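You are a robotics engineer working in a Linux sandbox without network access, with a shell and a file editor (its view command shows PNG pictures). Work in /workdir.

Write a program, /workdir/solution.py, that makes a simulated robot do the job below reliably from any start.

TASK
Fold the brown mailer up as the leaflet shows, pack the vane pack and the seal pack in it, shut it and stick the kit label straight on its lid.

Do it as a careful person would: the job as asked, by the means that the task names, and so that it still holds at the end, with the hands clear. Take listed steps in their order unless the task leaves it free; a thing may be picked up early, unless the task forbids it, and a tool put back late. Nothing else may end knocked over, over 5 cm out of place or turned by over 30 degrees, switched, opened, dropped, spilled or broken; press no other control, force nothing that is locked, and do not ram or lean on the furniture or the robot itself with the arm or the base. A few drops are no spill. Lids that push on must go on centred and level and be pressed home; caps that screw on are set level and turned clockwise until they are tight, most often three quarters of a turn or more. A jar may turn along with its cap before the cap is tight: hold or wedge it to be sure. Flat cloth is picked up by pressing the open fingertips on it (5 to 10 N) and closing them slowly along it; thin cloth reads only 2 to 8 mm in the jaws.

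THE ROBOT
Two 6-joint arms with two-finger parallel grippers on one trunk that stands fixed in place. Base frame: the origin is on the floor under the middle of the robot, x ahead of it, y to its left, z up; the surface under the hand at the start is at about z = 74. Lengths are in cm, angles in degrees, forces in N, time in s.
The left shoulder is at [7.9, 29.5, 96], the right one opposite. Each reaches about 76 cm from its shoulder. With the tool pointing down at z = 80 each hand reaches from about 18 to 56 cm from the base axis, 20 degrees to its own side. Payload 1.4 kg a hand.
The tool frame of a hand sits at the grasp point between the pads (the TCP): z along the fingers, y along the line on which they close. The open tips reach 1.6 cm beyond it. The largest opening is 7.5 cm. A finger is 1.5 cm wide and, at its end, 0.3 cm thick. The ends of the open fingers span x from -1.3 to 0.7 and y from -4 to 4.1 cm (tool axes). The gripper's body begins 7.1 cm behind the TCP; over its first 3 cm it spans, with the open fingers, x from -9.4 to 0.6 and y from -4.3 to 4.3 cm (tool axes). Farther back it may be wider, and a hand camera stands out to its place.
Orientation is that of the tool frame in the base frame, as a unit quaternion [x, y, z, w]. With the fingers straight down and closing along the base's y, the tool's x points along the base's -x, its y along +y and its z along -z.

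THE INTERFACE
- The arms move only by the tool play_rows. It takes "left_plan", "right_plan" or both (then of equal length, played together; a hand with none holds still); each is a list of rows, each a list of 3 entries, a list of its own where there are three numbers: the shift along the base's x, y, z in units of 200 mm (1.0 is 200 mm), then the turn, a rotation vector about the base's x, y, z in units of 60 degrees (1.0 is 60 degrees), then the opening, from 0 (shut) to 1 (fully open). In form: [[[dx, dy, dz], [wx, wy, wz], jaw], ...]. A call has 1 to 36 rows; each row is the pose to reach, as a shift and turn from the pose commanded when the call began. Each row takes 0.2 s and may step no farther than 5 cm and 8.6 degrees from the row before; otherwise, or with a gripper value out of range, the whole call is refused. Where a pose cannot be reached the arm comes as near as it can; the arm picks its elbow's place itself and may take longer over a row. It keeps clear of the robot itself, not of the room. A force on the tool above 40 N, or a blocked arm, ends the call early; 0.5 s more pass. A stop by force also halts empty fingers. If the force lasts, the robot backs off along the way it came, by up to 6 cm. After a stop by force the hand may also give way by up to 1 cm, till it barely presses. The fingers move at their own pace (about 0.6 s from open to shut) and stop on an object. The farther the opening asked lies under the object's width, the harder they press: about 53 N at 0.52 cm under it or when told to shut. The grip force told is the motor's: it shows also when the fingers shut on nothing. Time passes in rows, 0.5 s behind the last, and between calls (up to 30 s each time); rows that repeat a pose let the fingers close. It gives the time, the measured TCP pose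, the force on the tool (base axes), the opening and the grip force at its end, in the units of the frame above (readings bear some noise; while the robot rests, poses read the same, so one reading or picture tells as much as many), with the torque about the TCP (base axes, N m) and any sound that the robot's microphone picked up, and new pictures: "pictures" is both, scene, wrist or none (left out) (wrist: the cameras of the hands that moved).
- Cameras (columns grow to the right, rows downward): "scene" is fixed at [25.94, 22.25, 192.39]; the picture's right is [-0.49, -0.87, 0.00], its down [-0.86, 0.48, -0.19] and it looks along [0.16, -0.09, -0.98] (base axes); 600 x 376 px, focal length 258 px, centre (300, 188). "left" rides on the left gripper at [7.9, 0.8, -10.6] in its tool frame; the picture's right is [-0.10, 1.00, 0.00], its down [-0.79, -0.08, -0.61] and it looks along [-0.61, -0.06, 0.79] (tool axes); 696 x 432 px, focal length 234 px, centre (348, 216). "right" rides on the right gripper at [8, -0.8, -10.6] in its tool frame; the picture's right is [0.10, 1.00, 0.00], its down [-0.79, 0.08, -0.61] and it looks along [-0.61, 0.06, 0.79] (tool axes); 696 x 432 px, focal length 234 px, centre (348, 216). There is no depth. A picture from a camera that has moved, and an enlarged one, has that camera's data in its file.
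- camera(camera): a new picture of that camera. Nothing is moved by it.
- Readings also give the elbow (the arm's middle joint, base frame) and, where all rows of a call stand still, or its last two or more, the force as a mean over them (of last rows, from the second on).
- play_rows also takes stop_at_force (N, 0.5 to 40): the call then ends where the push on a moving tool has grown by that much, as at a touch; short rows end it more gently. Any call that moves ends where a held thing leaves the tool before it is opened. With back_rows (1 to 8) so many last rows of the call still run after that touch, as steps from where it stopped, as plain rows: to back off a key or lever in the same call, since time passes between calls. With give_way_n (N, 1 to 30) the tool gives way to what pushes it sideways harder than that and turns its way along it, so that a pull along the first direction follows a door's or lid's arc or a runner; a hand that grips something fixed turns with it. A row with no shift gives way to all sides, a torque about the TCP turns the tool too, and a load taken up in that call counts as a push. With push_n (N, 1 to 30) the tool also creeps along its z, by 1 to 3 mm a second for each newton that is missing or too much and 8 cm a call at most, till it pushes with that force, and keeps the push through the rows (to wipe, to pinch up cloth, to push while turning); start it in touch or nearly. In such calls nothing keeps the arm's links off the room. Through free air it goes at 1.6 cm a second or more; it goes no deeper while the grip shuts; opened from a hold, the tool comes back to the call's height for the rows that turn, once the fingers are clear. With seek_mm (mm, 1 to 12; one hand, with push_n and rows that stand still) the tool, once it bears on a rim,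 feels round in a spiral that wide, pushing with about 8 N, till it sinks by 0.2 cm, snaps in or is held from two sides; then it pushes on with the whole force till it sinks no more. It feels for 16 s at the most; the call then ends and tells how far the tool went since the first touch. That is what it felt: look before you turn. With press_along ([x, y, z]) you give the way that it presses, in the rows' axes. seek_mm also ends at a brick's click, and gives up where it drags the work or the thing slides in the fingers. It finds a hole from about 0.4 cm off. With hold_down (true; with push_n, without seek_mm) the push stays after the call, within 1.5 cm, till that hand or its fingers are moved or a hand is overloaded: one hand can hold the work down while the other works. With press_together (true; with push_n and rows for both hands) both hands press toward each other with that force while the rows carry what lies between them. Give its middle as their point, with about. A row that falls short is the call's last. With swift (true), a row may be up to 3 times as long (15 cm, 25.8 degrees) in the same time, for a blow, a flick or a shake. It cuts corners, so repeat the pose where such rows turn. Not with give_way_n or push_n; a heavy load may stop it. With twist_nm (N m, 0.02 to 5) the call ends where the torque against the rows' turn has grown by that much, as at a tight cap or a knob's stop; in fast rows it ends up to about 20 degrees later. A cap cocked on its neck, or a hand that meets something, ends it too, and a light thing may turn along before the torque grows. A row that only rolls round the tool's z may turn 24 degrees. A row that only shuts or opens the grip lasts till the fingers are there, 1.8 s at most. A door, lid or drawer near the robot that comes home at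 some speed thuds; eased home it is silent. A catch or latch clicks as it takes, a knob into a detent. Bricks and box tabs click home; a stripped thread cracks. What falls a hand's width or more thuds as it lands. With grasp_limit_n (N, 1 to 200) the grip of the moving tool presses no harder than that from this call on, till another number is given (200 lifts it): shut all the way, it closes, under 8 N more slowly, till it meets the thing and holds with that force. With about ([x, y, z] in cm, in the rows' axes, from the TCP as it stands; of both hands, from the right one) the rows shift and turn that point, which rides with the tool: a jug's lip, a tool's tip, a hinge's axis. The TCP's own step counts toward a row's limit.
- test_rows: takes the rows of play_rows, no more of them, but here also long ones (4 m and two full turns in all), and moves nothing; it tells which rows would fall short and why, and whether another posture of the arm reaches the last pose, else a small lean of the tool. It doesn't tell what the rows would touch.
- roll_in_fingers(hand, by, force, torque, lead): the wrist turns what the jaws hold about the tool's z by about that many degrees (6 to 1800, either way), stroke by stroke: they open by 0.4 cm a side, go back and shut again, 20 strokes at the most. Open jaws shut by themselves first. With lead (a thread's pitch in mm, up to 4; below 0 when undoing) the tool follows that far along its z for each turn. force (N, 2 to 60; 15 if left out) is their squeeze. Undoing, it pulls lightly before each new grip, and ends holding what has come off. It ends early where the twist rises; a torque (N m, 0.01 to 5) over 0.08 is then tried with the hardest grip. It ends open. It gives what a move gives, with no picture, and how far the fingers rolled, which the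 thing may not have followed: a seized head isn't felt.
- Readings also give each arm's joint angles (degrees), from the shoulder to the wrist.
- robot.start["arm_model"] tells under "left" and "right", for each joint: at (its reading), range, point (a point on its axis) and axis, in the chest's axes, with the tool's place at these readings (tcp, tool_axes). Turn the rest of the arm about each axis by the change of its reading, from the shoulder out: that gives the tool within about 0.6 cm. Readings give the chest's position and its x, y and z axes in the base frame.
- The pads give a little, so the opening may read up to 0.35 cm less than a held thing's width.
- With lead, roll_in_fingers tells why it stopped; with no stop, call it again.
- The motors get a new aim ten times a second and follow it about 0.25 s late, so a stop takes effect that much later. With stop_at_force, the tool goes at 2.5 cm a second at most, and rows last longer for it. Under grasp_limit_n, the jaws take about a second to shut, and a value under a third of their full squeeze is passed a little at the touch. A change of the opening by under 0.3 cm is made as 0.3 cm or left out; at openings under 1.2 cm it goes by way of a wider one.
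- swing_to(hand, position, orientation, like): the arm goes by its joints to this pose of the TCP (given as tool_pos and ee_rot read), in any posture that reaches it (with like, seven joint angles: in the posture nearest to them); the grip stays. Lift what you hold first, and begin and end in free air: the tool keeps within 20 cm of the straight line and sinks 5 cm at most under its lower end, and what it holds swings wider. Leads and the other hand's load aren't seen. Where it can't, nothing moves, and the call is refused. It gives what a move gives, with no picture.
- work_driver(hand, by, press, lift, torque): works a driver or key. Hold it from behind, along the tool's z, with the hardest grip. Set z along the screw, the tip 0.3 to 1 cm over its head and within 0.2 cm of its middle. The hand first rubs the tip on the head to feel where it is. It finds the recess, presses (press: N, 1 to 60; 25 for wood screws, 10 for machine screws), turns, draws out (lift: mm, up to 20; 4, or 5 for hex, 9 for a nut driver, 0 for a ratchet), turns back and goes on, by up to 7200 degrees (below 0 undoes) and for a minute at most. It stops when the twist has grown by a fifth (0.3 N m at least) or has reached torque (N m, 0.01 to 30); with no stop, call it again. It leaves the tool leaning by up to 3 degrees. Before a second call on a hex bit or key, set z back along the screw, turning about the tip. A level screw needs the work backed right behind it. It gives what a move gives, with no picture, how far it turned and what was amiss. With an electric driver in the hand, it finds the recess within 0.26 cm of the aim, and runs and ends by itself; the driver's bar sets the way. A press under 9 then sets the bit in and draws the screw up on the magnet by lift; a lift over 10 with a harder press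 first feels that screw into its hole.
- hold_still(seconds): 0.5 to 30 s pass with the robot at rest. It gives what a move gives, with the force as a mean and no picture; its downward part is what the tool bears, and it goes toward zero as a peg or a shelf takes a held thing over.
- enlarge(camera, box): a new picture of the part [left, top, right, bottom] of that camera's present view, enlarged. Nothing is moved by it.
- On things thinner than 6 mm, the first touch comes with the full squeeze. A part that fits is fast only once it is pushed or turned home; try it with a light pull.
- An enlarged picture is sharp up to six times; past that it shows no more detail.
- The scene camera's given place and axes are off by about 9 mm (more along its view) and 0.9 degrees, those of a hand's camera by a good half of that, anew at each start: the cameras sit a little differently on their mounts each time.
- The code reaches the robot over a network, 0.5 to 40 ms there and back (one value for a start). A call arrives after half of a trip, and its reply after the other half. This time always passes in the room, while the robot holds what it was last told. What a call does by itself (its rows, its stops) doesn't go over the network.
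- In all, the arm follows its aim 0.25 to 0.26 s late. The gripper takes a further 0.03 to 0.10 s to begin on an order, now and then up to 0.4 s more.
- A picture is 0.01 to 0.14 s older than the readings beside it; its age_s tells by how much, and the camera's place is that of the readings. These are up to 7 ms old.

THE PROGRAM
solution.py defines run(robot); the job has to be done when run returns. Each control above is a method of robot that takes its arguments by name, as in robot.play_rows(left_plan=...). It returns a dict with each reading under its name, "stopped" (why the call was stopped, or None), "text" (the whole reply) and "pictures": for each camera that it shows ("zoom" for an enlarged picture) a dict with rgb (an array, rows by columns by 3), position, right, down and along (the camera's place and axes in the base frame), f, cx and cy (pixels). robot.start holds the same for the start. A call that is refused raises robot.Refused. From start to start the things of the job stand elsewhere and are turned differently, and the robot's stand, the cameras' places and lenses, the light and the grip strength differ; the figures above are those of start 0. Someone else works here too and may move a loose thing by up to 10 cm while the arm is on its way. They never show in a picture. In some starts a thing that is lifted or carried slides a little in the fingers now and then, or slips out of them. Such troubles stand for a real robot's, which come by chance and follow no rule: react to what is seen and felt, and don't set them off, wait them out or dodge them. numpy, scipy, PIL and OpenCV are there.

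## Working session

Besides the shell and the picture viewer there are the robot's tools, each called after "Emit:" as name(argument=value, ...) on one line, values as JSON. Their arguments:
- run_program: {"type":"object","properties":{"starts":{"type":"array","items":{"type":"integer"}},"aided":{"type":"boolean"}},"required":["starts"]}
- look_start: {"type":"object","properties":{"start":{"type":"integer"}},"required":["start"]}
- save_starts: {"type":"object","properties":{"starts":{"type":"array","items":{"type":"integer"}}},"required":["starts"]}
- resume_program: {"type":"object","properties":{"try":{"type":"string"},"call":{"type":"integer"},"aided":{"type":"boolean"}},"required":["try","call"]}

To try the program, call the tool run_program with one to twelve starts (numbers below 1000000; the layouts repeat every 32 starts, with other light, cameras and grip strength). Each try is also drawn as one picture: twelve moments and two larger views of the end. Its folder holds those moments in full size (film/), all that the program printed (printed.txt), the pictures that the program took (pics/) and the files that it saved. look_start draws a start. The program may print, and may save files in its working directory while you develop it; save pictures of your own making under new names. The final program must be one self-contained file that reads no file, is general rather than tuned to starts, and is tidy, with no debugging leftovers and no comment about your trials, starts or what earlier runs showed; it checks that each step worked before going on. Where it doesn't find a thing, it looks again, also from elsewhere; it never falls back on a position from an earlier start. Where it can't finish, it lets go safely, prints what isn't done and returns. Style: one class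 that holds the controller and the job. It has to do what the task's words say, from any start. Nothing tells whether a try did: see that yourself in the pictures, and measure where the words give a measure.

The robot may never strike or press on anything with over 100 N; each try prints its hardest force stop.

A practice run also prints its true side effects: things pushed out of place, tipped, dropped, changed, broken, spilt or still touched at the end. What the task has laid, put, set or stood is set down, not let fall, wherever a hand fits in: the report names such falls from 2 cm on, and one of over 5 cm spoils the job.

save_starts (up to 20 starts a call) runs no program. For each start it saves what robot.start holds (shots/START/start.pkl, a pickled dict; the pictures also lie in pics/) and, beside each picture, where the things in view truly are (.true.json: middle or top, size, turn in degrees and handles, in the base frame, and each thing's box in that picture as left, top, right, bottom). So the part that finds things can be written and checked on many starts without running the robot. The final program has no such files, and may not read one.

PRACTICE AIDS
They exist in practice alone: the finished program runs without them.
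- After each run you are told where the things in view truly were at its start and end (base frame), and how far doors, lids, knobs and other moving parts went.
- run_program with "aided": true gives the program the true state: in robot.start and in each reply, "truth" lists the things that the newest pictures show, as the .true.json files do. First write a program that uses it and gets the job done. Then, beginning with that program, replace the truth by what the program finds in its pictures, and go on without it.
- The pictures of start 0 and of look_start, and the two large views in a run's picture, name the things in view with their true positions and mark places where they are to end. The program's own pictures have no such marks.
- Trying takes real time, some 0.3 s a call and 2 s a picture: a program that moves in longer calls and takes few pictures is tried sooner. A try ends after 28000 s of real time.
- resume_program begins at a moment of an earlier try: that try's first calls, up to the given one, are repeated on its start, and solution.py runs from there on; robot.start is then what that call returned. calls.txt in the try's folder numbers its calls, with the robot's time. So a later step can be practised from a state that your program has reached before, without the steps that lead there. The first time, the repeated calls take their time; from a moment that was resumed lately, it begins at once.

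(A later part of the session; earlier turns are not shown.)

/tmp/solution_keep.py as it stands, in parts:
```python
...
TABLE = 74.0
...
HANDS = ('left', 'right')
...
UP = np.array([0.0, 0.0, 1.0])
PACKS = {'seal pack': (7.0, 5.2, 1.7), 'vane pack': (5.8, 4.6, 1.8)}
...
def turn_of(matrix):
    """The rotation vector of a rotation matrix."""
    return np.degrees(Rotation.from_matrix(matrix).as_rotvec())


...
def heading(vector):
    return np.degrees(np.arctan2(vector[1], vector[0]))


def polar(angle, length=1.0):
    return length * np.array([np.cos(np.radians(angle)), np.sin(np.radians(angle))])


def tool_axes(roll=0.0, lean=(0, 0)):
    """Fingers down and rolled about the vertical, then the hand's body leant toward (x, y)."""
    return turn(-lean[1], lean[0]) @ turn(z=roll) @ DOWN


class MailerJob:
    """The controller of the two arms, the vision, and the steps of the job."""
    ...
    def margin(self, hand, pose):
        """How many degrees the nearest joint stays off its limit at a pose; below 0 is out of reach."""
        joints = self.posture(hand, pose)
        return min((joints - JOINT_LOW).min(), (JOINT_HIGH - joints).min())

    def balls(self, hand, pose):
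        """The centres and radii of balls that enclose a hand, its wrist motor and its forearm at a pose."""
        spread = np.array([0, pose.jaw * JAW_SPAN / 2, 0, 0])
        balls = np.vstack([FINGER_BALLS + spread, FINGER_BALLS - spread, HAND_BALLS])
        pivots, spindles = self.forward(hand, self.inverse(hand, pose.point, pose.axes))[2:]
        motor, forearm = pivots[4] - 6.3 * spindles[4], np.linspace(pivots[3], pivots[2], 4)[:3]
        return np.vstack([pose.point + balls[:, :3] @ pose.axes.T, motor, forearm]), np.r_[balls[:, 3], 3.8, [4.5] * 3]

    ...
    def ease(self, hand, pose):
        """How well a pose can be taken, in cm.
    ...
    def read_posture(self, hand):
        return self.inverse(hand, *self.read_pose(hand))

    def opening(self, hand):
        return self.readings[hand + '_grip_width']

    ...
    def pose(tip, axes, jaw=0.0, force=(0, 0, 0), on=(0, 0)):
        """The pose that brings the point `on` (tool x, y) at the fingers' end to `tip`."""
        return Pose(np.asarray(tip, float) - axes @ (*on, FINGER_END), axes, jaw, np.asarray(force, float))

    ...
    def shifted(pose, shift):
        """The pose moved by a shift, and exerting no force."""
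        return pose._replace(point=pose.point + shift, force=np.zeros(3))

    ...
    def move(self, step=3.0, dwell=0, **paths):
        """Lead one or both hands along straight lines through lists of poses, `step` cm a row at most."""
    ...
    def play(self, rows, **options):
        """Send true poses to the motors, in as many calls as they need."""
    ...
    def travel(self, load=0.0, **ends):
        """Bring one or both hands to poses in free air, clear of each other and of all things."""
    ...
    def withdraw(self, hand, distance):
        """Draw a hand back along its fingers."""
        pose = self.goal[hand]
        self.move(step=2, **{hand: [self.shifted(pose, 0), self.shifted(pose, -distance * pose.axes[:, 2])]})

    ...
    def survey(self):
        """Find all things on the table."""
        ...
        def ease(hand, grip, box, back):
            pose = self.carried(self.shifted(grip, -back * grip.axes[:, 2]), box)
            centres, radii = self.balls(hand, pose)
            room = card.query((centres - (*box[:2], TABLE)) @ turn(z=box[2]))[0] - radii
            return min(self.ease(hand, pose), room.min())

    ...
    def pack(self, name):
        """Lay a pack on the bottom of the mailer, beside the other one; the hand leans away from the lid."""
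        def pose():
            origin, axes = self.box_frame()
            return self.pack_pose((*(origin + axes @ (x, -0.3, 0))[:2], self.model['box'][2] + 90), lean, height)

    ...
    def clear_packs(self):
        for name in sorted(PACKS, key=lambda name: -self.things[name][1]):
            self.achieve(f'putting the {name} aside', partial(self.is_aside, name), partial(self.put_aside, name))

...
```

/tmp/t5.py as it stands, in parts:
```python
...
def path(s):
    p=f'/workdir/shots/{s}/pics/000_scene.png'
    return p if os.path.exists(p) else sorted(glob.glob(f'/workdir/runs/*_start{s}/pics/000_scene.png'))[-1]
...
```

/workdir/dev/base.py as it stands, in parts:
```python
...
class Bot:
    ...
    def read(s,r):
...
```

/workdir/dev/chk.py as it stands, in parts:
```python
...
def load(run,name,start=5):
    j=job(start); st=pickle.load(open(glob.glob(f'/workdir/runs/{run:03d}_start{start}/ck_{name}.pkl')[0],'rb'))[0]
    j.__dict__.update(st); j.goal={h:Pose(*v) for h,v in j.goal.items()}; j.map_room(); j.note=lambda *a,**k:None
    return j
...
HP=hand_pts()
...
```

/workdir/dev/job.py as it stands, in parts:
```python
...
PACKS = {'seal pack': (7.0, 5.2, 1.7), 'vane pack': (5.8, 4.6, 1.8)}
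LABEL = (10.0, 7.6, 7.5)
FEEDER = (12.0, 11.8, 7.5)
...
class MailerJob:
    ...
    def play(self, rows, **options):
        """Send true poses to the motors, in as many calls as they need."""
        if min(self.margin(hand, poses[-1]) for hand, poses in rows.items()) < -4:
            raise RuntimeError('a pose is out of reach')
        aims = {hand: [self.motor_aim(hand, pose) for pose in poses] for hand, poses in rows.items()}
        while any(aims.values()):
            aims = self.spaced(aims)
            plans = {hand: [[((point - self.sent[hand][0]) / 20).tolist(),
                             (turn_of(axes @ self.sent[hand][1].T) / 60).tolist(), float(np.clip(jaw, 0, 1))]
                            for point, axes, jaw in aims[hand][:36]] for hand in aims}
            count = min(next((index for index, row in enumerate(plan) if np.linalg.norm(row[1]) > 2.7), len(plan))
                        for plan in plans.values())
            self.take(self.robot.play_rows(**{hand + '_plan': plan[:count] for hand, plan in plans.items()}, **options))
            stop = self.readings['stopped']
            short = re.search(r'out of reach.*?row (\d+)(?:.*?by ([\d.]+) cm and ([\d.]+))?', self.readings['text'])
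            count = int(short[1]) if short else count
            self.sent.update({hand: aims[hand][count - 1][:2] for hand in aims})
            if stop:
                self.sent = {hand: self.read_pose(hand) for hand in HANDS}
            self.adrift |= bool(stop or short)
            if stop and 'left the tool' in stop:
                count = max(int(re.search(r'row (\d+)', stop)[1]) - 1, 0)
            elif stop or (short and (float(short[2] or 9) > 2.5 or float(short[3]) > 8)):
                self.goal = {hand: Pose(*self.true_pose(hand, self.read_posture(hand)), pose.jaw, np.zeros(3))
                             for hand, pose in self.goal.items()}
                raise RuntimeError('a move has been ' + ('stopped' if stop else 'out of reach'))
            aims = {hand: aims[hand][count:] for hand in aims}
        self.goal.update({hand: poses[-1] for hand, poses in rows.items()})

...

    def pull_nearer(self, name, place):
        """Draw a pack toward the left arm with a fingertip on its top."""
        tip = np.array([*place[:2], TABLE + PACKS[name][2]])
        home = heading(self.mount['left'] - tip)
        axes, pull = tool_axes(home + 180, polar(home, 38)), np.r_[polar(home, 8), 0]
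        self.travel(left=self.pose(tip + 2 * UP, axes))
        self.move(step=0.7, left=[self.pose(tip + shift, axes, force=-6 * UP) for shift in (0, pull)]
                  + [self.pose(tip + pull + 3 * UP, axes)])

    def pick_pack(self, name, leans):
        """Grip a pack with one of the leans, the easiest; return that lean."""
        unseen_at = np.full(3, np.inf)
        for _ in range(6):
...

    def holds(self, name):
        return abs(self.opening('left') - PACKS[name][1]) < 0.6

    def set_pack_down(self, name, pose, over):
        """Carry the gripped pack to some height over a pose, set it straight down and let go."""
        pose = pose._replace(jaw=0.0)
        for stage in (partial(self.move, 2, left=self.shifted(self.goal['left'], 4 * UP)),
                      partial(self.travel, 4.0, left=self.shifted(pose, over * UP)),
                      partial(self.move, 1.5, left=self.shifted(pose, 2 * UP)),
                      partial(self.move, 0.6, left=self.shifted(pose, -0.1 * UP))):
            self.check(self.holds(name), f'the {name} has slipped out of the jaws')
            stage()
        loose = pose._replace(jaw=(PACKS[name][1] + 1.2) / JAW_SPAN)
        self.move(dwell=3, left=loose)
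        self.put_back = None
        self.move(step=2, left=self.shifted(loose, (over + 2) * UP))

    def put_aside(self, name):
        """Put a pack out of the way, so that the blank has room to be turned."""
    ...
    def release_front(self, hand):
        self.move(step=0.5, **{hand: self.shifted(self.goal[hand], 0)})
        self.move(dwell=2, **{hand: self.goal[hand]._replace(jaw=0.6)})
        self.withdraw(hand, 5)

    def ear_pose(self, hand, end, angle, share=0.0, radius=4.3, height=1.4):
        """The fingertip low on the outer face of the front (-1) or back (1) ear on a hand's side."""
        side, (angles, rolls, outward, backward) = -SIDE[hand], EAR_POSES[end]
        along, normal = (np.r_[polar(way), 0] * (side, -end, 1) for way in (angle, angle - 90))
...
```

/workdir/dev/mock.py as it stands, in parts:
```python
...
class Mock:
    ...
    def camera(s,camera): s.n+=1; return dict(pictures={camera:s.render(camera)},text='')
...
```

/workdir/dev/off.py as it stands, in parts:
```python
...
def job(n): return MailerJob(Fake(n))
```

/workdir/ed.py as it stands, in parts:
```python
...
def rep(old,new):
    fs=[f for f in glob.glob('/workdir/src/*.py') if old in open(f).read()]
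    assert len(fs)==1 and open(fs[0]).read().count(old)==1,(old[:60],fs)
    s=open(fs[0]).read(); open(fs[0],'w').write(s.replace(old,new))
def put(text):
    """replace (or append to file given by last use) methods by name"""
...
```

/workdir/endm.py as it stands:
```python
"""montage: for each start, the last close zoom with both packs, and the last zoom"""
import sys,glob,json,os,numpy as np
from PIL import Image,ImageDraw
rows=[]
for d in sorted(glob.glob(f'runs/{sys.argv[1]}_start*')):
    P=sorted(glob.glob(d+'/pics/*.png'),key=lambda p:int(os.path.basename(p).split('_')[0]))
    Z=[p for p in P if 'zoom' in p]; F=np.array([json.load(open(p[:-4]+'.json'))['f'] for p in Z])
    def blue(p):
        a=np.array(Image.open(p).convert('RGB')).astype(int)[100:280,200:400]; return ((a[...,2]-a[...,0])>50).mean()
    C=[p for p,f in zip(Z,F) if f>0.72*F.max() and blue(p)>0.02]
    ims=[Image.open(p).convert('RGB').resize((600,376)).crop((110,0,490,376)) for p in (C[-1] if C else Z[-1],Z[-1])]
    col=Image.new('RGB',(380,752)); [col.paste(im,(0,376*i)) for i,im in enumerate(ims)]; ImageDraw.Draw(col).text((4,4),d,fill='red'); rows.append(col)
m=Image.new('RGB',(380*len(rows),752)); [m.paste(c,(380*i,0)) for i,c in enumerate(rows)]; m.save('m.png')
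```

```bash
cd /workdir; cp /tmp/solution_keep.py solution.py; grep -rh "gripped" runs/1[01]*/out.txt runs/12*/out.txt | grep -o "w [0-9.]*$" | sort | uniq -c; grep -n "jaw\b\|\.jaw" src/*.py | grep -v "^src/[ab]_" | cut -c1-170
```

```text
      4 w 0.0
      2 w 4.54
     25 w 4.55
     19 w 4.56
      2 w 4.57
      1 w 4.58
      1 w 4.64
      1 w 4.66
      1 w 4.7
      1 w 4.72
      2 w 4.75
      1 w 4.77
      2 w 4.78
      1 w 4.8
      1 w 4.81
      2 w 4.82
      3 w 4.88
      2 w 4.92
      3 w 4.93
      1 w 4.94
      2 w 4.95
     11 w 4.96
      3 w 4.97
      6 w 4.98
      4 w 4.99
      1 w 5.0
src/e_slide.py:152:        self.move(dwell=2, **{hand: self.goal[hand]._replace(jaw=0.7)})
src/e_slide.py:208:                placed = Pose(spin @ pose.point + (*box[:2], 0), spin @ pose.axes, pose.jaw, spin @ pose.force)
src/f_packs.py:47:            self.move(dwell=4, left=grip._replace(jaw=0.0))
src/f_packs.py:61:        pose = pose._replace(jaw=0.0)
src/f_packs.py:68:        loose = pose._replace(jaw=(PACKS[name][1] + 1.2) / JAW_SPAN)
src/g_fold.py:22:        def at(place, tilt, force=(0, 0), up=0.0, jaw=0.0, face=1):
src/g_fold.py:26:            return self.pose(tip, tilted @ upright, jaw, force[0] * out + force[1] * UP)
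src/g_fold.py:33:        return at(np.add(outer, inner) / 2, -heading(across), force, jaw=np.linalg.norm(across) / JAW_SPAN, face=0)
src/g_fold.py:111:        def drawn(angle, pull=10, jaw=0.0, beyond=0.0):
src/g_fold.py:114:            return at(end, min(90 - 1.2 * angle, 60), force, jaw=jaw, face=0)
src/g_fold.py:116:        self.approach(left=at((33, 2.5), 60, jaw=0.45, face=0), right=self.shifted(on_bottom, 2 * UP))
src/g_fold.py:118:        self.move(step=1.5, left=[at(place, 60, jaw=0.45, face=0) for place in ((31, 2.4), (27.4, 2.3))])
src/g_fold.py:217:        self.move(step=0.5, **{hand: grip._replace(jaw=0.0, force=-14 * UP)})
src/g_fold.py:221:        self.move(dwell=2, **{hand: self.goal[hand]._replace(jaw=0.6)})
src/g_fold.py:285:        def drawn(outer, force=0.0, jaw=0.0, radius=3.2):
src/g_fold.py:288:                      jaw=jaw, face=0)
src/g_fold.py:340:        self.push(hand, [pinched(1.5)] * 2 + [pinched(2.6, force=(0, 0)), at((9.3, 8.5), 0, jaw=0.35, face=0)], 1.5)
src/h_shut.py:65:        def bent(angle, back, jaw=0.0, radius=3.0):
src/h_shut.py:67:            return at(place, back - angle, jaw=jaw, face=0)
src/h_shut.py:103:        self.push(hand, [swept(176, 0, 3.6, 0.6)._replace(jaw=0.0)] * 3)
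src/i_label.py:4:    def label_pose(self, place, grip, shift, slope, jaw=0.0):
src/i_label.py:13:        return self.pose(tip, axes @ turn(*slope) @ turn(z=aside) @ turn(y=90) @ turn(z=roll), jaw)
src/i_label.py:18:        return [self.label_pose(place, grip, (*shift, LABEL[2] + height), slope, jaw) for shift, height, jaw in
src/i_label.py:45:        self.move(dwell=4, right=on._replace(jaw=0.0))
src/i_label.py:53:        self.move(step=0.8, right=[peeled[0], on._replace(jaw=0.0)] + [on] * 4 + [beside])
src/i_label.py:82:    def laid(self, place, grip, slope, lift=0.0, jaw=0.0):
src/i_label.py:85:        return self.label_pose(place, grip, (ahead, 0, height), (0, 22, 0), jaw)
src/j_job.py:13:                self.move(dwell=2, **{hand: self.shifted(self.goal[hand], 0)._replace(jaw=min(width / JAW_SPAN, 1))})
```

```bash
cd /workdir; cat > /tmp/t1.py <<'E'
import sys; sys.path.insert(0,'dev')
from chk import *
j=job(29)
for roll in (0,45,-45,90,-90):
  for lean in (25,38,45,52,60):
    best=None
    for d in np.arange(50,76,0.5):
        tip=np.array([6+d,30,75.7]); home=180
        axes=tool_axes(home+180+roll,polar(home,lean))
        P=[j.pose(tip+2*UP,axes),j.pose(tip,axes,force=-6*UP),j.pose(tip+(-8,0,0),axes,force=-6*UP)]
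        m=min(j.margin('left',p) for p in P)
        if m>2: best=d
    c,r=j.balls('left',P[1]); Q=P[1].point+HP@P[1].axes.T
    print(roll,lean,best,'table',(c[6:,2]-r[6:]-TABLE).min().round(1),(Q[:,2].min()-TABLE).round(1))
# range of pack positions
import json
X=[]
for f in glob.glob('shots/*/pics/000_scene.true.json'):
    T=json.load(open(f)); T=T['things'] if isinstance(T,dict) and 'things' in T else T
    for t in T:
        if 'pack' in t['name'] and 'goal' not in t['name']: X.append(t.get('middle',t.get('top'))[:2])
X=np.array(X); print(X.min(0),X.max(0),np.sort(np.linalg.norm(X-(6,30),axis=1))[-12:])
E
python /tmp/t1.py; cat src/harness.py; cat mk.py; grep -l "pull_nearer" runs/*/out.txt | head
```

```text
0 25 59.5 table 6.9 1.4
0 38 65.0 table 3.9 1.3
0 45 68.0 table 2.2 1.2
0 52 70.5 table 0.4 1.1
0 60 73.0 table -1.6 1.1
45 25 60.5 table 7.9 1.4
45 38 66.0 table 5.3 1.3
45 45 69.0 table 3.8 1.2
45 52 71.5 table 2.3 1.1
45 60 73.5 table 0.4 1.1
-45 25 60.5 table 7.9 1.4
-45 38 66.0 table 5.3 1.3
-45 45 69.0 table 3.8 1.2
-45 52 71.5 table 2.3 1.1
-45 60 73.5 table 0.4 1.1
90 25 63.5 table 7.9 1.6
90 38 68.5 table 6.5 1.5
90 45 71.0 table 5.6 1.5
90 52 73.0 table 4.5 1.5
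90 60 74.5 table 3.2 1.4
-90 25 63.5 table 7.9 1.6
-90 38 68.5 table 6.5 1.5
-90 45 71.0 table 5.6 1.5
-90 52 73.0 table 4.5 1.5
-90 60 74.5 table 3.2 1.4

# ---- development harness
import sys,pickle,base64,traceback,time
from PIL import Image
np.set_printoptions(precision=2,suppress=True,linewidth=200)
class Refused(Exception): pass
sys.modules['__main__'].__dict__.setdefault('Refused',Refused)
class Proxy:
    def __init__(s,r):
        s._r=r; s.start=r.start; s.Refused=r.Refused; s.n=0; s.truth={}; s.log=[]; s.note(r.start)
        if STATE: s.start=dict(r.start,pictures=r.camera(camera='scene')['pictures'])
    def note(s,r):
        for l in r['text'].split('\n'):
            if not l.startswith(('clock','left_','right_','chest','left joints allow','right joints allow','taken','truth','stops so far')) and 'it has an f' not in l and l.strip(): print('   >>',l[:300])
        if r.get('truth'):
            s.seen=[t['name'].replace('brown mailer ','') for t in r['truth']]
            s.truth.update(zip(s.seen,r['truth']))
    def __getattr__(s,k):
        f=getattr(s._r,k)
        def g(**a):
            r=f(**a); s.n+=1; s.note(r); return r
        return g
TN={'front':'front wall','back':'back wall','lid':'lid','flap':'tuck flap'}
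for _s in HANDS:
    TN.update({_s+' front ear':_s+' front ear',_s+' back ear':_s+' back ear',_s+' wing':_s+' lid wing',_s+' outer':_s+' outer wall',_s+' top':_s+' wall top',_s+' inner':_s+' inner wall'})
def short(n): return n if ' ' not in n else ''.join(w[0] for w in n.split())
def angles(j,names=None):
    r=j.robot
    if not r.truth: return ''
    t=r.truth['brown mailer']
    return ' '.join(f"{short(n)}={r.truth[TN[n]]['now']:.0f}"+('' if TN[n] in r.seen else '?') for n in (names or TN) if TN[n] in r.truth and (names or abs(r.truth[TN[n]]['now'])>1 and not(j.spread.get(n,9)<.5 and abs(r.truth[TN[n]]['now']-90)<7)))+f" box {t['centre'][:2]} {t['yaw']} tilt {t['tilt']}"
def show(j,tag='',hands=(),cam='scene',names=None):
    if cam: j.robot.camera(camera=cam)
    print(f"{j.readings['clock']:.0f} #{j.robot.n} {tag}",angles(j,names),*[f"{h[0]} {j.in_box(j.fingertip(h))} want {j.in_box(j.goal[h].point+1.6*j.goal[h].axes[:,2])} F {np.array(j.readings[h+'_contact_force'])@j.box_frame()[1]} w {j.opening(h)}" for h in hands])
def overlay(j,pic,name):
    o=pic['rgb'].copy()
    for c in j.faces()[1::2]:
        rim=np.concatenate([np.linspace(a,b,8) for a,b in zip(c,np.roll(c,-1,0))]); u,d=j.project(pic,rim)
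        if (d>1).sum()>1: cv2.polylines(o,[np.round((u[d>1]-.5)*8).astype(np.int32)],True,(255,0,0),1,cv2.LINE_AA,3)
    Image.fromarray(o).save(name)
def checkpoint(j,name):
    j.readings=j.robot.hold_still(seconds=0.5)
    st={k:v for k,v in j.__dict__.items() if k not in('robot','readings','edges','room','surface','troubles','overview') and not callable(v)}
    for k in('goal',): st[k]={h:tuple(p) for h,p in st[k].items()}
    pickle.dump((st,j.robot.n,j.robot.truth),open(f'ck_{name}.pkl','wb')); print(f'CHECKPOINT {name} call {j.robot.n} clock {j.readings["clock"]}')
def run(robot):
    sys.stdout=open('out.txt','w',buffering=1); t0=time.time()
    p=Proxy(robot); j=MailerJob(p); j.note=lambda t,*h,**k: j.rehearsal is None and show(j,t,h,**k)
    if STATE:
        st,p.n,tr=pickle.loads(base64.b64decode(STATE)); st['model']=j.model|st['model']; st.pop('troubles',0); p.n+=1; p.truth=tr|p.truth; p.seen=[]; j.__dict__.update(st); j.goal={h:Pose(*v) for h,v in j.goal.items()}; j.map_room()
    try: experiment(j)
    except Exception: e=sys.exc_info(); print('EXC',repr(e[1])[:200],[(f.name,f.lineno) for f in traceback.extract_tb(e[2])][1:])
    print('real',round(time.time()-t0),'cpu',round(time.process_time()))
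def draw_balls(j,name,pic,hands=HANDS):
    o=cv2.resize(pic['rgb'],None,fx=1.5,fy=1.5,interpolation=cv2.INTER_CUBIC)
    for h in hands:
        c,r=j.balls(h,Pose(*j.true_pose(h,j.read_posture(h)),j.opening(h)/7.5,None)); u,d=j.project(pic,c)
        for a,b,e in zip(u,d,r):
            if b>3: cv2.circle(o,(int(a[0]*1.5),int(a[1]*1.5)),int(1.5*e*pic['f']/b),(255,0,0),1,cv2.LINE_AA)
    Image.fromarray(o).save(name)
def view_pose(j,hand,eye,target):
    eye,target=(j.box_frame()[0]+j.box_frame()[1]@v for v in(eye,target))
    al=(target-eye)/np.linalg.norm(target-eye); s=SIDE[hand]
    C=np.column_stack([(-.1*s,1,0),(-.79,-.08*s,-.61),(-.61,-.06*s,.79)]); u,_,v=np.linalg.svd(C); C=u@v
    r=np.cross(al,UP+(1e-3,0,0)); r/=np.linalg.norm(r); card=KDTree(j.card_points()); o=[]
    for a in range(0,360,15):
        R=turn(*a*al)@np.column_stack([r,np.cross(al,r),al])@C.T
        p=Pose(eye-R@(7.9,.8*s,-10.6),R,1.0,np.zeros(3)); c,rr=j.balls(hand,p)
        o.append((min(j.ease(hand,p),(card.query(c)[0]-rr).min(),(c[:,2]-rr).min()-TABLE,j.gap((c,rr),j.balls(OTHER[hand],j.goal[OTHER[hand]]))-4,5)-.002*abs(wrap(a)),a,p))
    e,a,p=max(o,key=lambda t:t[0]); print('view ease',round(e,1),'spin',a); return p
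import sys,glob,base64,pickle,re
class Refused(Exception): pass
s=''.join(open(f).read() for f in sorted(glob.glob('src/[a-y]_*.py')))
open('dev/job.py','w').write(s)
if len(sys.argv)==1:
    s=''.join(l for l in s.splitlines(True) if not l.lstrip().startswith('self.note(') and not l.rstrip().endswith('# debug'))+open('src/z_run.py').read()
else:
    st=''
    if len(sys.argv)>2:
        r,_,k=sys.argv[2].partition(':')
        f,=glob.glob(f'runs/{int(r):03d}_start{k or "*"}/ck_{sys.argv[3]}.pkl'); b=open(f,'rb').read(); st=base64.b64encode(b).decode(); print('resume',f.split('/')[1],'call',pickle.loads(b)[1])
    s+=open('src/harness.py').read()+open('dev/stages.py').read()+f'STATE={st!r}\n'+open('dev/'+sys.argv[1]+'.py').read()
compile(s,'s','exec'); open('solution.py','w').write(s)Traceback (most recent call last):
  File "/tmp/t1.py", line 21, in <module>
    if 'pack' in t['name'] and 'goal' not in t['name']: X.append(t.get('middle',t.get('top'))[:2])
                                                                 ~~~~~~~~~~~~~~~~~~~~~~~~~~~~^^^^
TypeError: 'NoneType' object is not subscriptable
```

```bash
cd /workdir; cat > solution.py <<'E'
def run(robot):
    s = robot.start
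    print({k: s[k] for k in ('clock', 'left_grip_width', 'left_grasp_force', 'left_tool_pos', 'left_contact_force')})
E
```

```text
(no output)
```

Emit:
resume_program(try="132_start30", call=521)

```text
start 30: the program ran to its end; ended at 1002 s after 0 calls; force stops 1, the hardest at 40 N; side effects: sk seals broken; sk seals is still touched; picture: runs/136_start30/film.png
truly, at the start (base frame, cm): brown mailer middle [41.8, -0.8, 74.1], turned -98.0 degrees; vane pack middle [37.5, 32.4, 74.9], turned -126.0 degrees; brown mailer inside top [42.1, -0.9, 74.3], turned -98.0 degrees; seal pack middle [55.6, 21.2, 74.8], turned 126.0 degrees; kit label middle [42.0, -36.4, 81.5], turned -73.0 degrees; brown mailer right front ear middle [30.9, -11.7, 74.1], turned to -0.0 degrees (shut 90.0, open 0.0); brown mailer left front ear middle [34.2, 12.5, 74.1], turned to -0.0 degrees (shut 90.0, open 0.0); brown mailer right outer wall middle [40.0, -13.8, 74.1], turned to 0.0 degrees (shut 90.0, open 0.0); brown mailer right wall top middle [39.5, -17.4, 74.1], turned to 0.0 degrees (shut 90.0, open 0.0); brown mailer right inner wall middle [39.1, -20.9, 74.1], turned to 0.0 degrees (shut 90.0, open 0.0); brown mailer left outer wall middle [43.5, 12.1, 74.1], turned to 0.0 degrees (shut 90.0, open 0.0); brown mailer front wall middle [32.5, 0.4, 74.1], turned to 0.0 degrees (shut 90.0, open 0.0); brown mailer left wall top middle [44.0, 15.7, 74.1], turned to 0.0 degrees (shut 90.0, open 0.0); brown mailer left inner wall middle [44.4, 19.2, 74.1], turned to 0.0 degrees (shut 90.0, open 0.0); brown mailer right back ear middle [49.3, -14.2, 74.1], turned to 0.0 degrees (shut 90.0, open 0.0); brown mailer left back ear middle [52.6,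 10.1, 74.1], turned to 0.0 degrees (shut 90.0, open 0.0)
truly, at the end (base frame, cm): brown mailer middle [37.2, 9.3, 74.1], turned -96.0 degrees; vane pack middle [36.4, 5.7, 75.2], turned 174.0 degrees; brown mailer inside top [37.6, 9.3, 74.3], turned -96.0 degrees; seal pack middle [45.5, 53.5, 74.9], turned -180.0 degrees; kit label middle [42.0, -36.4, 81.5], turned -73.0 degrees; label feeder middle [45.2, -35.5, 77.7], turned -73.0 degrees; brown mailer left outer wall middle [38.3, 19.1, 77.4], turned to 89.6 degrees (shut 90.0, open 0.0); brown mailer left back ear middle [41.6, 18.4, 77.3], turned to 89.6 degrees (shut 90.0, open 0.0); brown mailer left lid wing middle [44.5, 19.7, 86.7], turned to 0.8 degrees (shut 90.0, open 0.0); brown mailer left wall top middle [38.2, 18.8, 80.6], turned to 94.2 degrees (shut 90.0, open 0.0); brown mailer left inner wall middle [38.2, 18.4, 77.4], turned to 85.1 degrees (shut 90.0, open 0.0); brown mailer left front ear middle [34.9, 19.1, 77.3], turned to 89.5 degrees (shut 90.0, open 0.0); brown mailer right lid wing middle [42.1, -2.4, 86.7], turned to -1.3 degrees (shut 90.0, open 0.0); low stacking crate middle [89.0, 49.0, 79.5], turned -90.0 degrees; brown mailer back wall middle [43.3, 8.6, 77.4], turned to 90.2 degrees (shut 90.0, open 0.0)
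truly, parts that move: brown mailer right front ear turns from 90 (shut) to 0 (open) degrees: -0 at the start, -32 to 172 on the way, 89.6 at the end; brown mailer left front ear turns from 90 (shut) to 0 (open) degrees: -0 at the start, -32 to 172 on the way, 89.5 at the end; brown mailer right outer wall turns from 90 (shut) to 0 (open) degrees: 0 at the start, 0 to 90.4 on the way, 89.6 at the end; brown mailer right wall top turns from 90 (shut) to 0 (open) degrees: 0 at the start, 0 to 117.6 on the way, 94.3 at the end; brown mailer right inner wall turns from 90 (shut) to 0 (open) degrees: 0 at the start, -0.9 to 105.8 on the way, 85.5 at the end; brown mailer left outer wall turns from 90 (shut) to 0 (open) degrees: 0 at the start, -0.1 to 90.4 on the way, 89.6 at the end; brown mailer front wall turns from 90 (shut) to 0 (open) degrees: 0 at the start, 0 to 147.9 on the way, 89.9 at the end; brown mailer left wall top turns from 90 (shut) to 0 (open) degrees: 0 at the start, -0.1 to 121.7 on the way, 94.2 at the end
{'clock': 1001.8, 'left_grip_width': 4.63, 'left_grasp_force': 57.6, 'left_tool_pos': [44.69, 54.38, 76.43], 'left_contact_force': [0.4, 0.3, 2.0]}
```

```bash
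cd /workdir; cp /tmp/solution_keep.py solution.py
```

```text
(no output)
```

```bash
cd /workdir; cat > /tmp/e.py <<'E'
from ed import *
put('''
    def pull_nearer(self, name, place):
        """Draw a pack toward the middle of the left arm's reach, with a fingertip on its top."""
        tip = np.array([*place[:2], TABLE + PACKS[name][2]])
        home, pull = heading(self.mount['left'] - tip), np.r_[polar(heading((42, 48) - tip[:2]), 8), 0]
        stances = [self.pose(tip + 2 * UP, tool_axes(home + roll, polar(home, lean)))
                   for lean in (0, 25, 38, 48, 58) for roll in (90, -90)]
        over = max(stances, key=lambda pose: (min(self.margin('left', pose), 8), min(self.ease('left', pose), 2)))
        self.travel(left=over)
        self.move(step=0.7, left=[self.pose(tip + shift, over.axes, force=-6 * UP) for shift in (0, pull)]
                  + [self.shifted(over, pull + UP)])
''')
rep('''            self.move(dwell=4, left=grip._replace(jaw=0.0))
''','''            self.limit_squeeze(PACK_SQUEEZE)
            self.move(dwell=7, left=grip._replace(jaw=0.0))
''')
rep('''        self.move(step=2, left=self.shifted(loose, (over + 2) * UP))
''','''        self.move(step=2, left=self.shifted(loose, (over + 2) * UP))
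        self.limit_squeeze()
''')
rep('''                self.withdraw(hand, 5)

    def achieve''','''                self.withdraw(hand, 5)
        with suppress(*self.troubles):
            self.limit_squeeze()

    def achieve''')
rep('''    def holds(self, name):''','''    def limit_squeeze(self, force=200):
        """From now on the left hand's jaws press no harder than that; their full squeeze would crush a pack."""
        self.play({'left': [self.goal['left']]}, grasp_limit_n=force)

    def holds(self, name):''')
rep('''LABEL = (10.0''','''PACK_SQUEEZE = 22
LABEL = (10.0''')
E
PYTHONPATH=. python /tmp/e.py; python mk.py; python lint.py; cp solution.py /tmp/solution_137.py
python - <<'E'
s=open('/workdir/solution.py').read()
s=s[:s.index('def run(robot)')]+'''
def run(robot):
    robot.start['pictures'] = {c: robot.camera(camera=c)['pictures'][c] for c in ('scene', *HANDS)}
    j = MailerJob(robot)
    holds = j.holds
    def loud(name):
        print(j.readings['clock'], name, j.opening('left'), j.readings['left_grasp_force'])
        return holds(name)
    j.holds = loud
    pull = j.pull_nearer
    def loud_pull(name, place):
        print('pull', name, place)
        pull(name, place)
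        print(turn_of(j.goal['left'].axes), j.read_posture('left'))
    j.pull_nearer = loud_pull
    j.survey()
    print(j.things)
    j.clear_packs()
    j.move(dwell=5, left=j.goal['left']._replace(jaw=0.0))
    print('after', j.opening('left'), j.readings['left_grasp_force'])
'''
open('/workdir/solution.py','w').write(s)
E
cat src/z_run.py
```

```text
undefined attrs set()
undefined names set()
unused set() set()
long lines []


def run(robot):
    MailerJob(robot).work()
```

Emit:
resume_program(try="132_start29", call=80)

```text
start 29: the program ran to its end; ended at 226 s after 88 calls; force stops 0; side effects: none; picture: runs/137_start29/film.png
truly, at the start (base frame, cm): brown mailer middle [39.6, 15.3, 74.1], turned -80.0 degrees; vane pack middle [46.1, 47.6, 74.9], turned 57.0 degrees; brown mailer inside top [40.0, 15.3, 74.3], turned -80.0 degrees; seal pack middle [64.7, 40.6, 74.8], turned -14.0 degrees; kit label middle [52.3, -19.8, 81.5], turned -63.0 degrees; brown mailer right front ear middle [32.6, 1.6, 74.1], turned to -0.0 degrees (shut 90.0, open 0.0); brown mailer left front ear middle [28.4, 25.8, 74.1], turned to -0.0 degrees (shut 90.0, open 0.0); brown mailer right outer wall middle [41.8, 2.4, 74.1], turned to 0.0 degrees (shut 90.0, open 0.0); brown mailer right wall top middle [42.5, -1.2, 74.1], turned to 0.0 degrees (shut 90.0, open 0.0); brown mailer front wall middle [30.4, 13.7, 74.1], turned to 0.0 degrees (shut 90.0, open 0.0); brown mailer left outer wall middle [37.4, 28.2, 74.1], turned to 0.0 degrees (shut 90.0, open 0.0); brown mailer right inner wall middle [43.0, -4.7, 74.1], turned to 0.0 degrees (shut 90.0, open 0.0); brown mailer left wall top middle [36.8, 31.7, 74.1], turned to 0.0 degrees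 (shut 90.0, open 0.0); brown mailer left inner wall middle [36.2, 35.2, 74.1], turned to 0.0 degrees (shut 90.0, open 0.0); brown mailer left back ear middle [46.7, 28.9, 74.1], turned to 0.0 degrees (shut 90.0, open 0.0); brown mailer right back ear middle [50.8, 4.8, 74.1], turned to 0.0 degrees (shut 90.0, open 0.0)
truly, at the end (base frame, cm): brown mailer middle [39.6, 15.3, 74.1], turned -80.0 degrees; vane pack middle [32.9, 54.2, 74.9], turned 0.0 degrees; brown mailer inside top [40.0, 15.3, 74.3], turned -80.0 degrees; seal pack middle [44.5, 54.0, 74.8], turned 0.0 degrees; kit label middle [52.3, -19.8, 81.5], turned -63.0 degrees; brown mailer right outer wall middle [41.8, 2.4, 74.1], turned to 0.0 degrees (shut 90.0, open 0.0); brown mailer right front ear middle [32.6, 1.6, 74.1], turned to -0.0 degrees (shut 90.0, open 0.0); brown mailer front wall middle [30.4, 13.7, 74.1], turned to 0.0 degrees (shut 90.0, open 0.0); brown mailer right wall top middle [42.5, -1.2, 74.1], turned to 0.0 degrees (shut 90.0, open 0.0); brown mailer right inner wall middle [43.0, -4.7, 74.1], turned to 0.0 degrees (shut 90.0, open 0.0); brown mailer right back ear middle [50.8, 4.8, 74.1], turned to 0.0 degrees (shut 90.0, open 0.0); brown mailer back wall middle [48.9, 16.9, 74.1], turned to -0.0 degrees (shut 90.0, open 0.0); brown mailer left front ear middle [28.4, 25.8, 74.1], turned to -0.0 degrees (shut 90.0, open 0.0); brown mailer left outer wall middle [37.4, 28.2, 74.1], turned to 0.0 degrees (shut 90.0, open 0.0); label feeder middle [55.2, -18.3, 77.7], turned -63.0 degrees; brown mailer right lid wing middle [60.0, 7.5, 74.1], turned to 0.0 degrees (shut 90.0, open 0.0)
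truly, parts that move: brown mailer right front ear turns from 90 (shut) to 0 (open) degrees: -0 at the start, -0 to -0 on the way, -0 at the end; brown mailer left front ear turns from 90 (shut) to 0 (open) degrees: -0 at the start, -0 to -0 on the way, -0 at the end; brown mailer right outer wall turns from 90 (shut) to 0 (open) degrees: 0 at the start, 0 to 0 on the way, 0 at the end; brown mailer right wall top turns from 90 (shut) to 0 (open) degrees: 0 at the start, 0 to 0 on the way, 0 at the end; brown mailer front wall turns from 90 (shut) to 0 (open) degrees: 0 at the start, 0 to 0 on the way, 0 at the end; brown mailer left outer wall turns from 90 (shut) to 0 (open) degrees: 0 at the start, 0 to 0 on the way, 0 at the end; brown mailer right inner wall turns from 90 (shut) to 0 (open) degrees: 0 at the start, 0 to 0 on the way, 0 at the end; brown mailer left wall top turns from 90 (shut) to 0 (open) degrees: 0 at the start, 0 to 0 on the way, 0 at the end
{'seal pack': array([ 71.45,  34.85, 164.  ]), 'vane pack': array([32.63, 53.83, -0.5 ]), 'label': array([ 52. , -20. ,  26.5])}
pull seal pack [ 71.45  34.85 344.  ]
[101.86625922 109.71080472  37.77645954] [ 4.27795537 49.3877092  88.51437511  4.56072884  0.89956282 86.60602421]
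205.9 seal pack 5.07 20.3
205.9 seal pack 5.07 20.3
206.8 seal pack 5.07 20.2
209.6 seal pack 5.07 20.5
210.5 seal pack 5.07 20.1
after 0.0 41.0
```

```bash
cd /workdir; python mk.py
```

```text
(no output)
```

```bash
cd /workdir; python endm.py 132; cp m.png m2.png; P=runs/132_start30/pics; python mont.py 4 0.7 $P/245_zoom.png $P/259_zoom.png $P/265_zoom.png $P/275_zoom.png $P/282_zoom.png $P/294_zoom.png $P/301_zoom.png $P/318_zoom.png $P/324_zoom.png $P/332_zoom.png $P/338_zoom.png $P/373_zoom.png; sed -n 225,305p runs/132_start30/calls.txt | sed 's/play_rows/p/;s/hold_still/h/' | tr '\n' ';'; grep -n "def raise_front_wall" -A62 src/g_fold.py
```

```text
225 389.3 s camera;226 390.3 s h;227 390.3 s camera;228 398.7 s p;229 398.8 s enlarge;230 400.7 s p;231 403.1 s p;232 403.9 s p;233 405.0 s p;234 406.4 s p;235 407.5 s p;236 408.8 s p;237 415.3 s p;238 415.3 s enlarge;239 416.4 s h;240 416.4 s camera;241 417.4 s h;242 417.4 s camera;243 426.2 s p;244 426.2 s enlarge;245 428.2 s p;246 430.9 s p;247 431.7 s p;248 434.7 s p;249 435.7 s h;250 437.0 s p;251 438.1 s p;252 439.4 s p;253 440.6 s p;254 441.9 s p;255 448.3 s p;256 448.3 s enlarge;257 449.4 s h;258 449.4 s camera;259 450.4 s h;260 450.4 s camera;261 460.0 s p;262 460.0 s enlarge;263 462.0 s p;264 466.9 s p;265 467.9 s h;266 468.9 s p;267 471.9 s h;268 472.6 s p;269 478.1 s h;270 478.9 s p;271 486.9 s h;272 487.6 s p;273 498.1 s h;274 501.2 s p;275 503.4 s p;276 510.1 s p;277 510.1 s enlarge;278 511.1 s h;279 511.1 s camera;280 512.1 s h;281 512.2 s camera;282 521.9 s p;283 521.9 s enlarge;284 522.8 s p;285 524.6 s p;286 527.7 s p;287 529.2 s p;288 530.6 s p;289 536.9 s p;290 536.9 s enlarge;291 537.9 s h;292 538.0 s camera;293 539.0 s h;294 539.0 s camera;295 546.2 s p;296 546.2 s enlarge;297 547.2 s h;298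 548.2 s p;299 549.3 s p;300 551.2 s p;301 552.3 s p;302 557.7 s p;303 558.7 s h;304 559.7 s p;305 561.2 s h;155:    def raise_front_wall(self):
156-        """Push the front wall up by its edge, then over-fold it; the fingertip stays well under the edge."""
157-        at, leant, rest = self.plane(-90, 4, -1, 22), self.plane(-90, 4.2, -1, 33), max(self.angle('front'), 20)
158-        lean = 43, np.interp(self.angle('back'), (85, 91), (-6, -13))
159-        hold = self.box_pose((5.2, 2.1, 0.6), 180, lean, force=-20 * UP)
160-
161-        def by_edge(angle):
162-            tilt, press, up = (np.interp(angle, (25, 41, 70), values)
163-                               for values in ((12, 12, 20), (6, 5, 0), (1.5, 2, 2.2)))
164-            force = polar(angle + 90, 0.14 * (angle - rest)) - polar(angle, press)
165-            return at((6.15, 0) + polar(angle, 6.5), tilt, force, up=up)
166-
167-        def bent(angle, share=1.0):
168-            return self.fold_pose(leant, 6.15, np.interp(angle, (100, 135), (4.5, 5)), 19 * share, angle,
169-                                  np.interp(angle, (75, 120), (22, 35)))
170-
171-        self.approach(left=at((13.5, 2.6), 12, up=1.5), right=self.shifted(hold, 2 * UP))
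172-        self.hold('right', hold)
173-        edge = [by_edge(angle) for angle in np.linspace(np.clip(rest - 5, 25, 65), 70, 6)]
174-        self.push('left', [self.shifted(edge[0], 0)] + edge
175-                  + [bent(angle, np.interp(angle, (80, 120), (0.7, 1))) for angle in range(80, 141, 10)])
176-        self.note('front 140', 'left', 'right')
177-        self.bear('left', 'front', bent, 143, 25)
178-        self.push('left', [bent(angle, (angle - 85) / 80) for angle in range(135, 84, -10)]
179-                  + [at((9, 6), 20), at((9, 10), 10)], 1.2)
180-        self.note('done', 'left', 'right')
181-        self.withdraw('right', 10)
182-        for name, angle in (('front', 87), ('left front ear', -14), ('right front ear', -14)):
183-            self.creased(name, angle, 5)
184-
185-    def push(self, hand, poses, step=0.8):
186-        """Lead one hand through some poses while the other, which holds the mailer down, braces against it."""
187-        hold = self.goal[OTHER[hand]]
188-        braced = [hold._replace(force=hold.force * UP - pose.force * (0.65, 0.65, 0)) for pose in poses]
189-        self.move(step, **{hand: poses, OTHER[hand]: braced})
190-
191-    def fold_ear(self, hand, end):
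192-        """Swing an ear in and almost against its wall, so that it stays across the bottom."""
193-        name = f'{hand} {"back" if end > 0 else "front"} ear'
194-
195-        def bent(angle, share=0.8, **place):
196-            return self.ear_pose(hand, end, angle, share, **place)
197-
198-        start = min(self.angle(name), -16)
199-        self.push(hand, [bent(start - 18, 0, radius=7, height=3), bent(start - 20, 0)]
200-                  + [bent(angle) for angle in np.linspace(start, 150, 12)], 1.1)
201-        self.bear(hand, name, bent, 156, 10)
202-        self.push(hand, [bent(angle, (angle - 90) / 100) for angle in range(140, 79, -15)] + [bent(60, 0)], 1.5)
203-        self.note('ear', hand)
204-        self.creased(name, 90)
205-
206-    def grip_front(self, hand, other, low=False):
207-        """Pinch the front wall at a hand's own end and press it down, while the other hand goes to a pose.
208-
209-        The hand leans over the side wall; if `low`, so far that its wrist stays clear of the bent flap.
210-        """
211-        side, (x, z, lean) = -SIDE[hand], (4, 4.7, 48) if low else (5, 4.4, 35)
212-        grip = self.box_pose((x * side, -6.15, z), 90 + 90 * side, (lean * side, 0), 0.6)
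213-        self.approach(**{hand: self.shifted(grip, -4.5 * grip.axes[:, 2]), OTHER[hand]: other})
214-        self.trim(hand)
215-        self.move(step=1.5, **{hand: grip})
216-        self.pinch(hand, 'front')
217-        self.move(step=0.5, **{hand: grip._replace(jaw=0.0, force=-14 * UP)})
```

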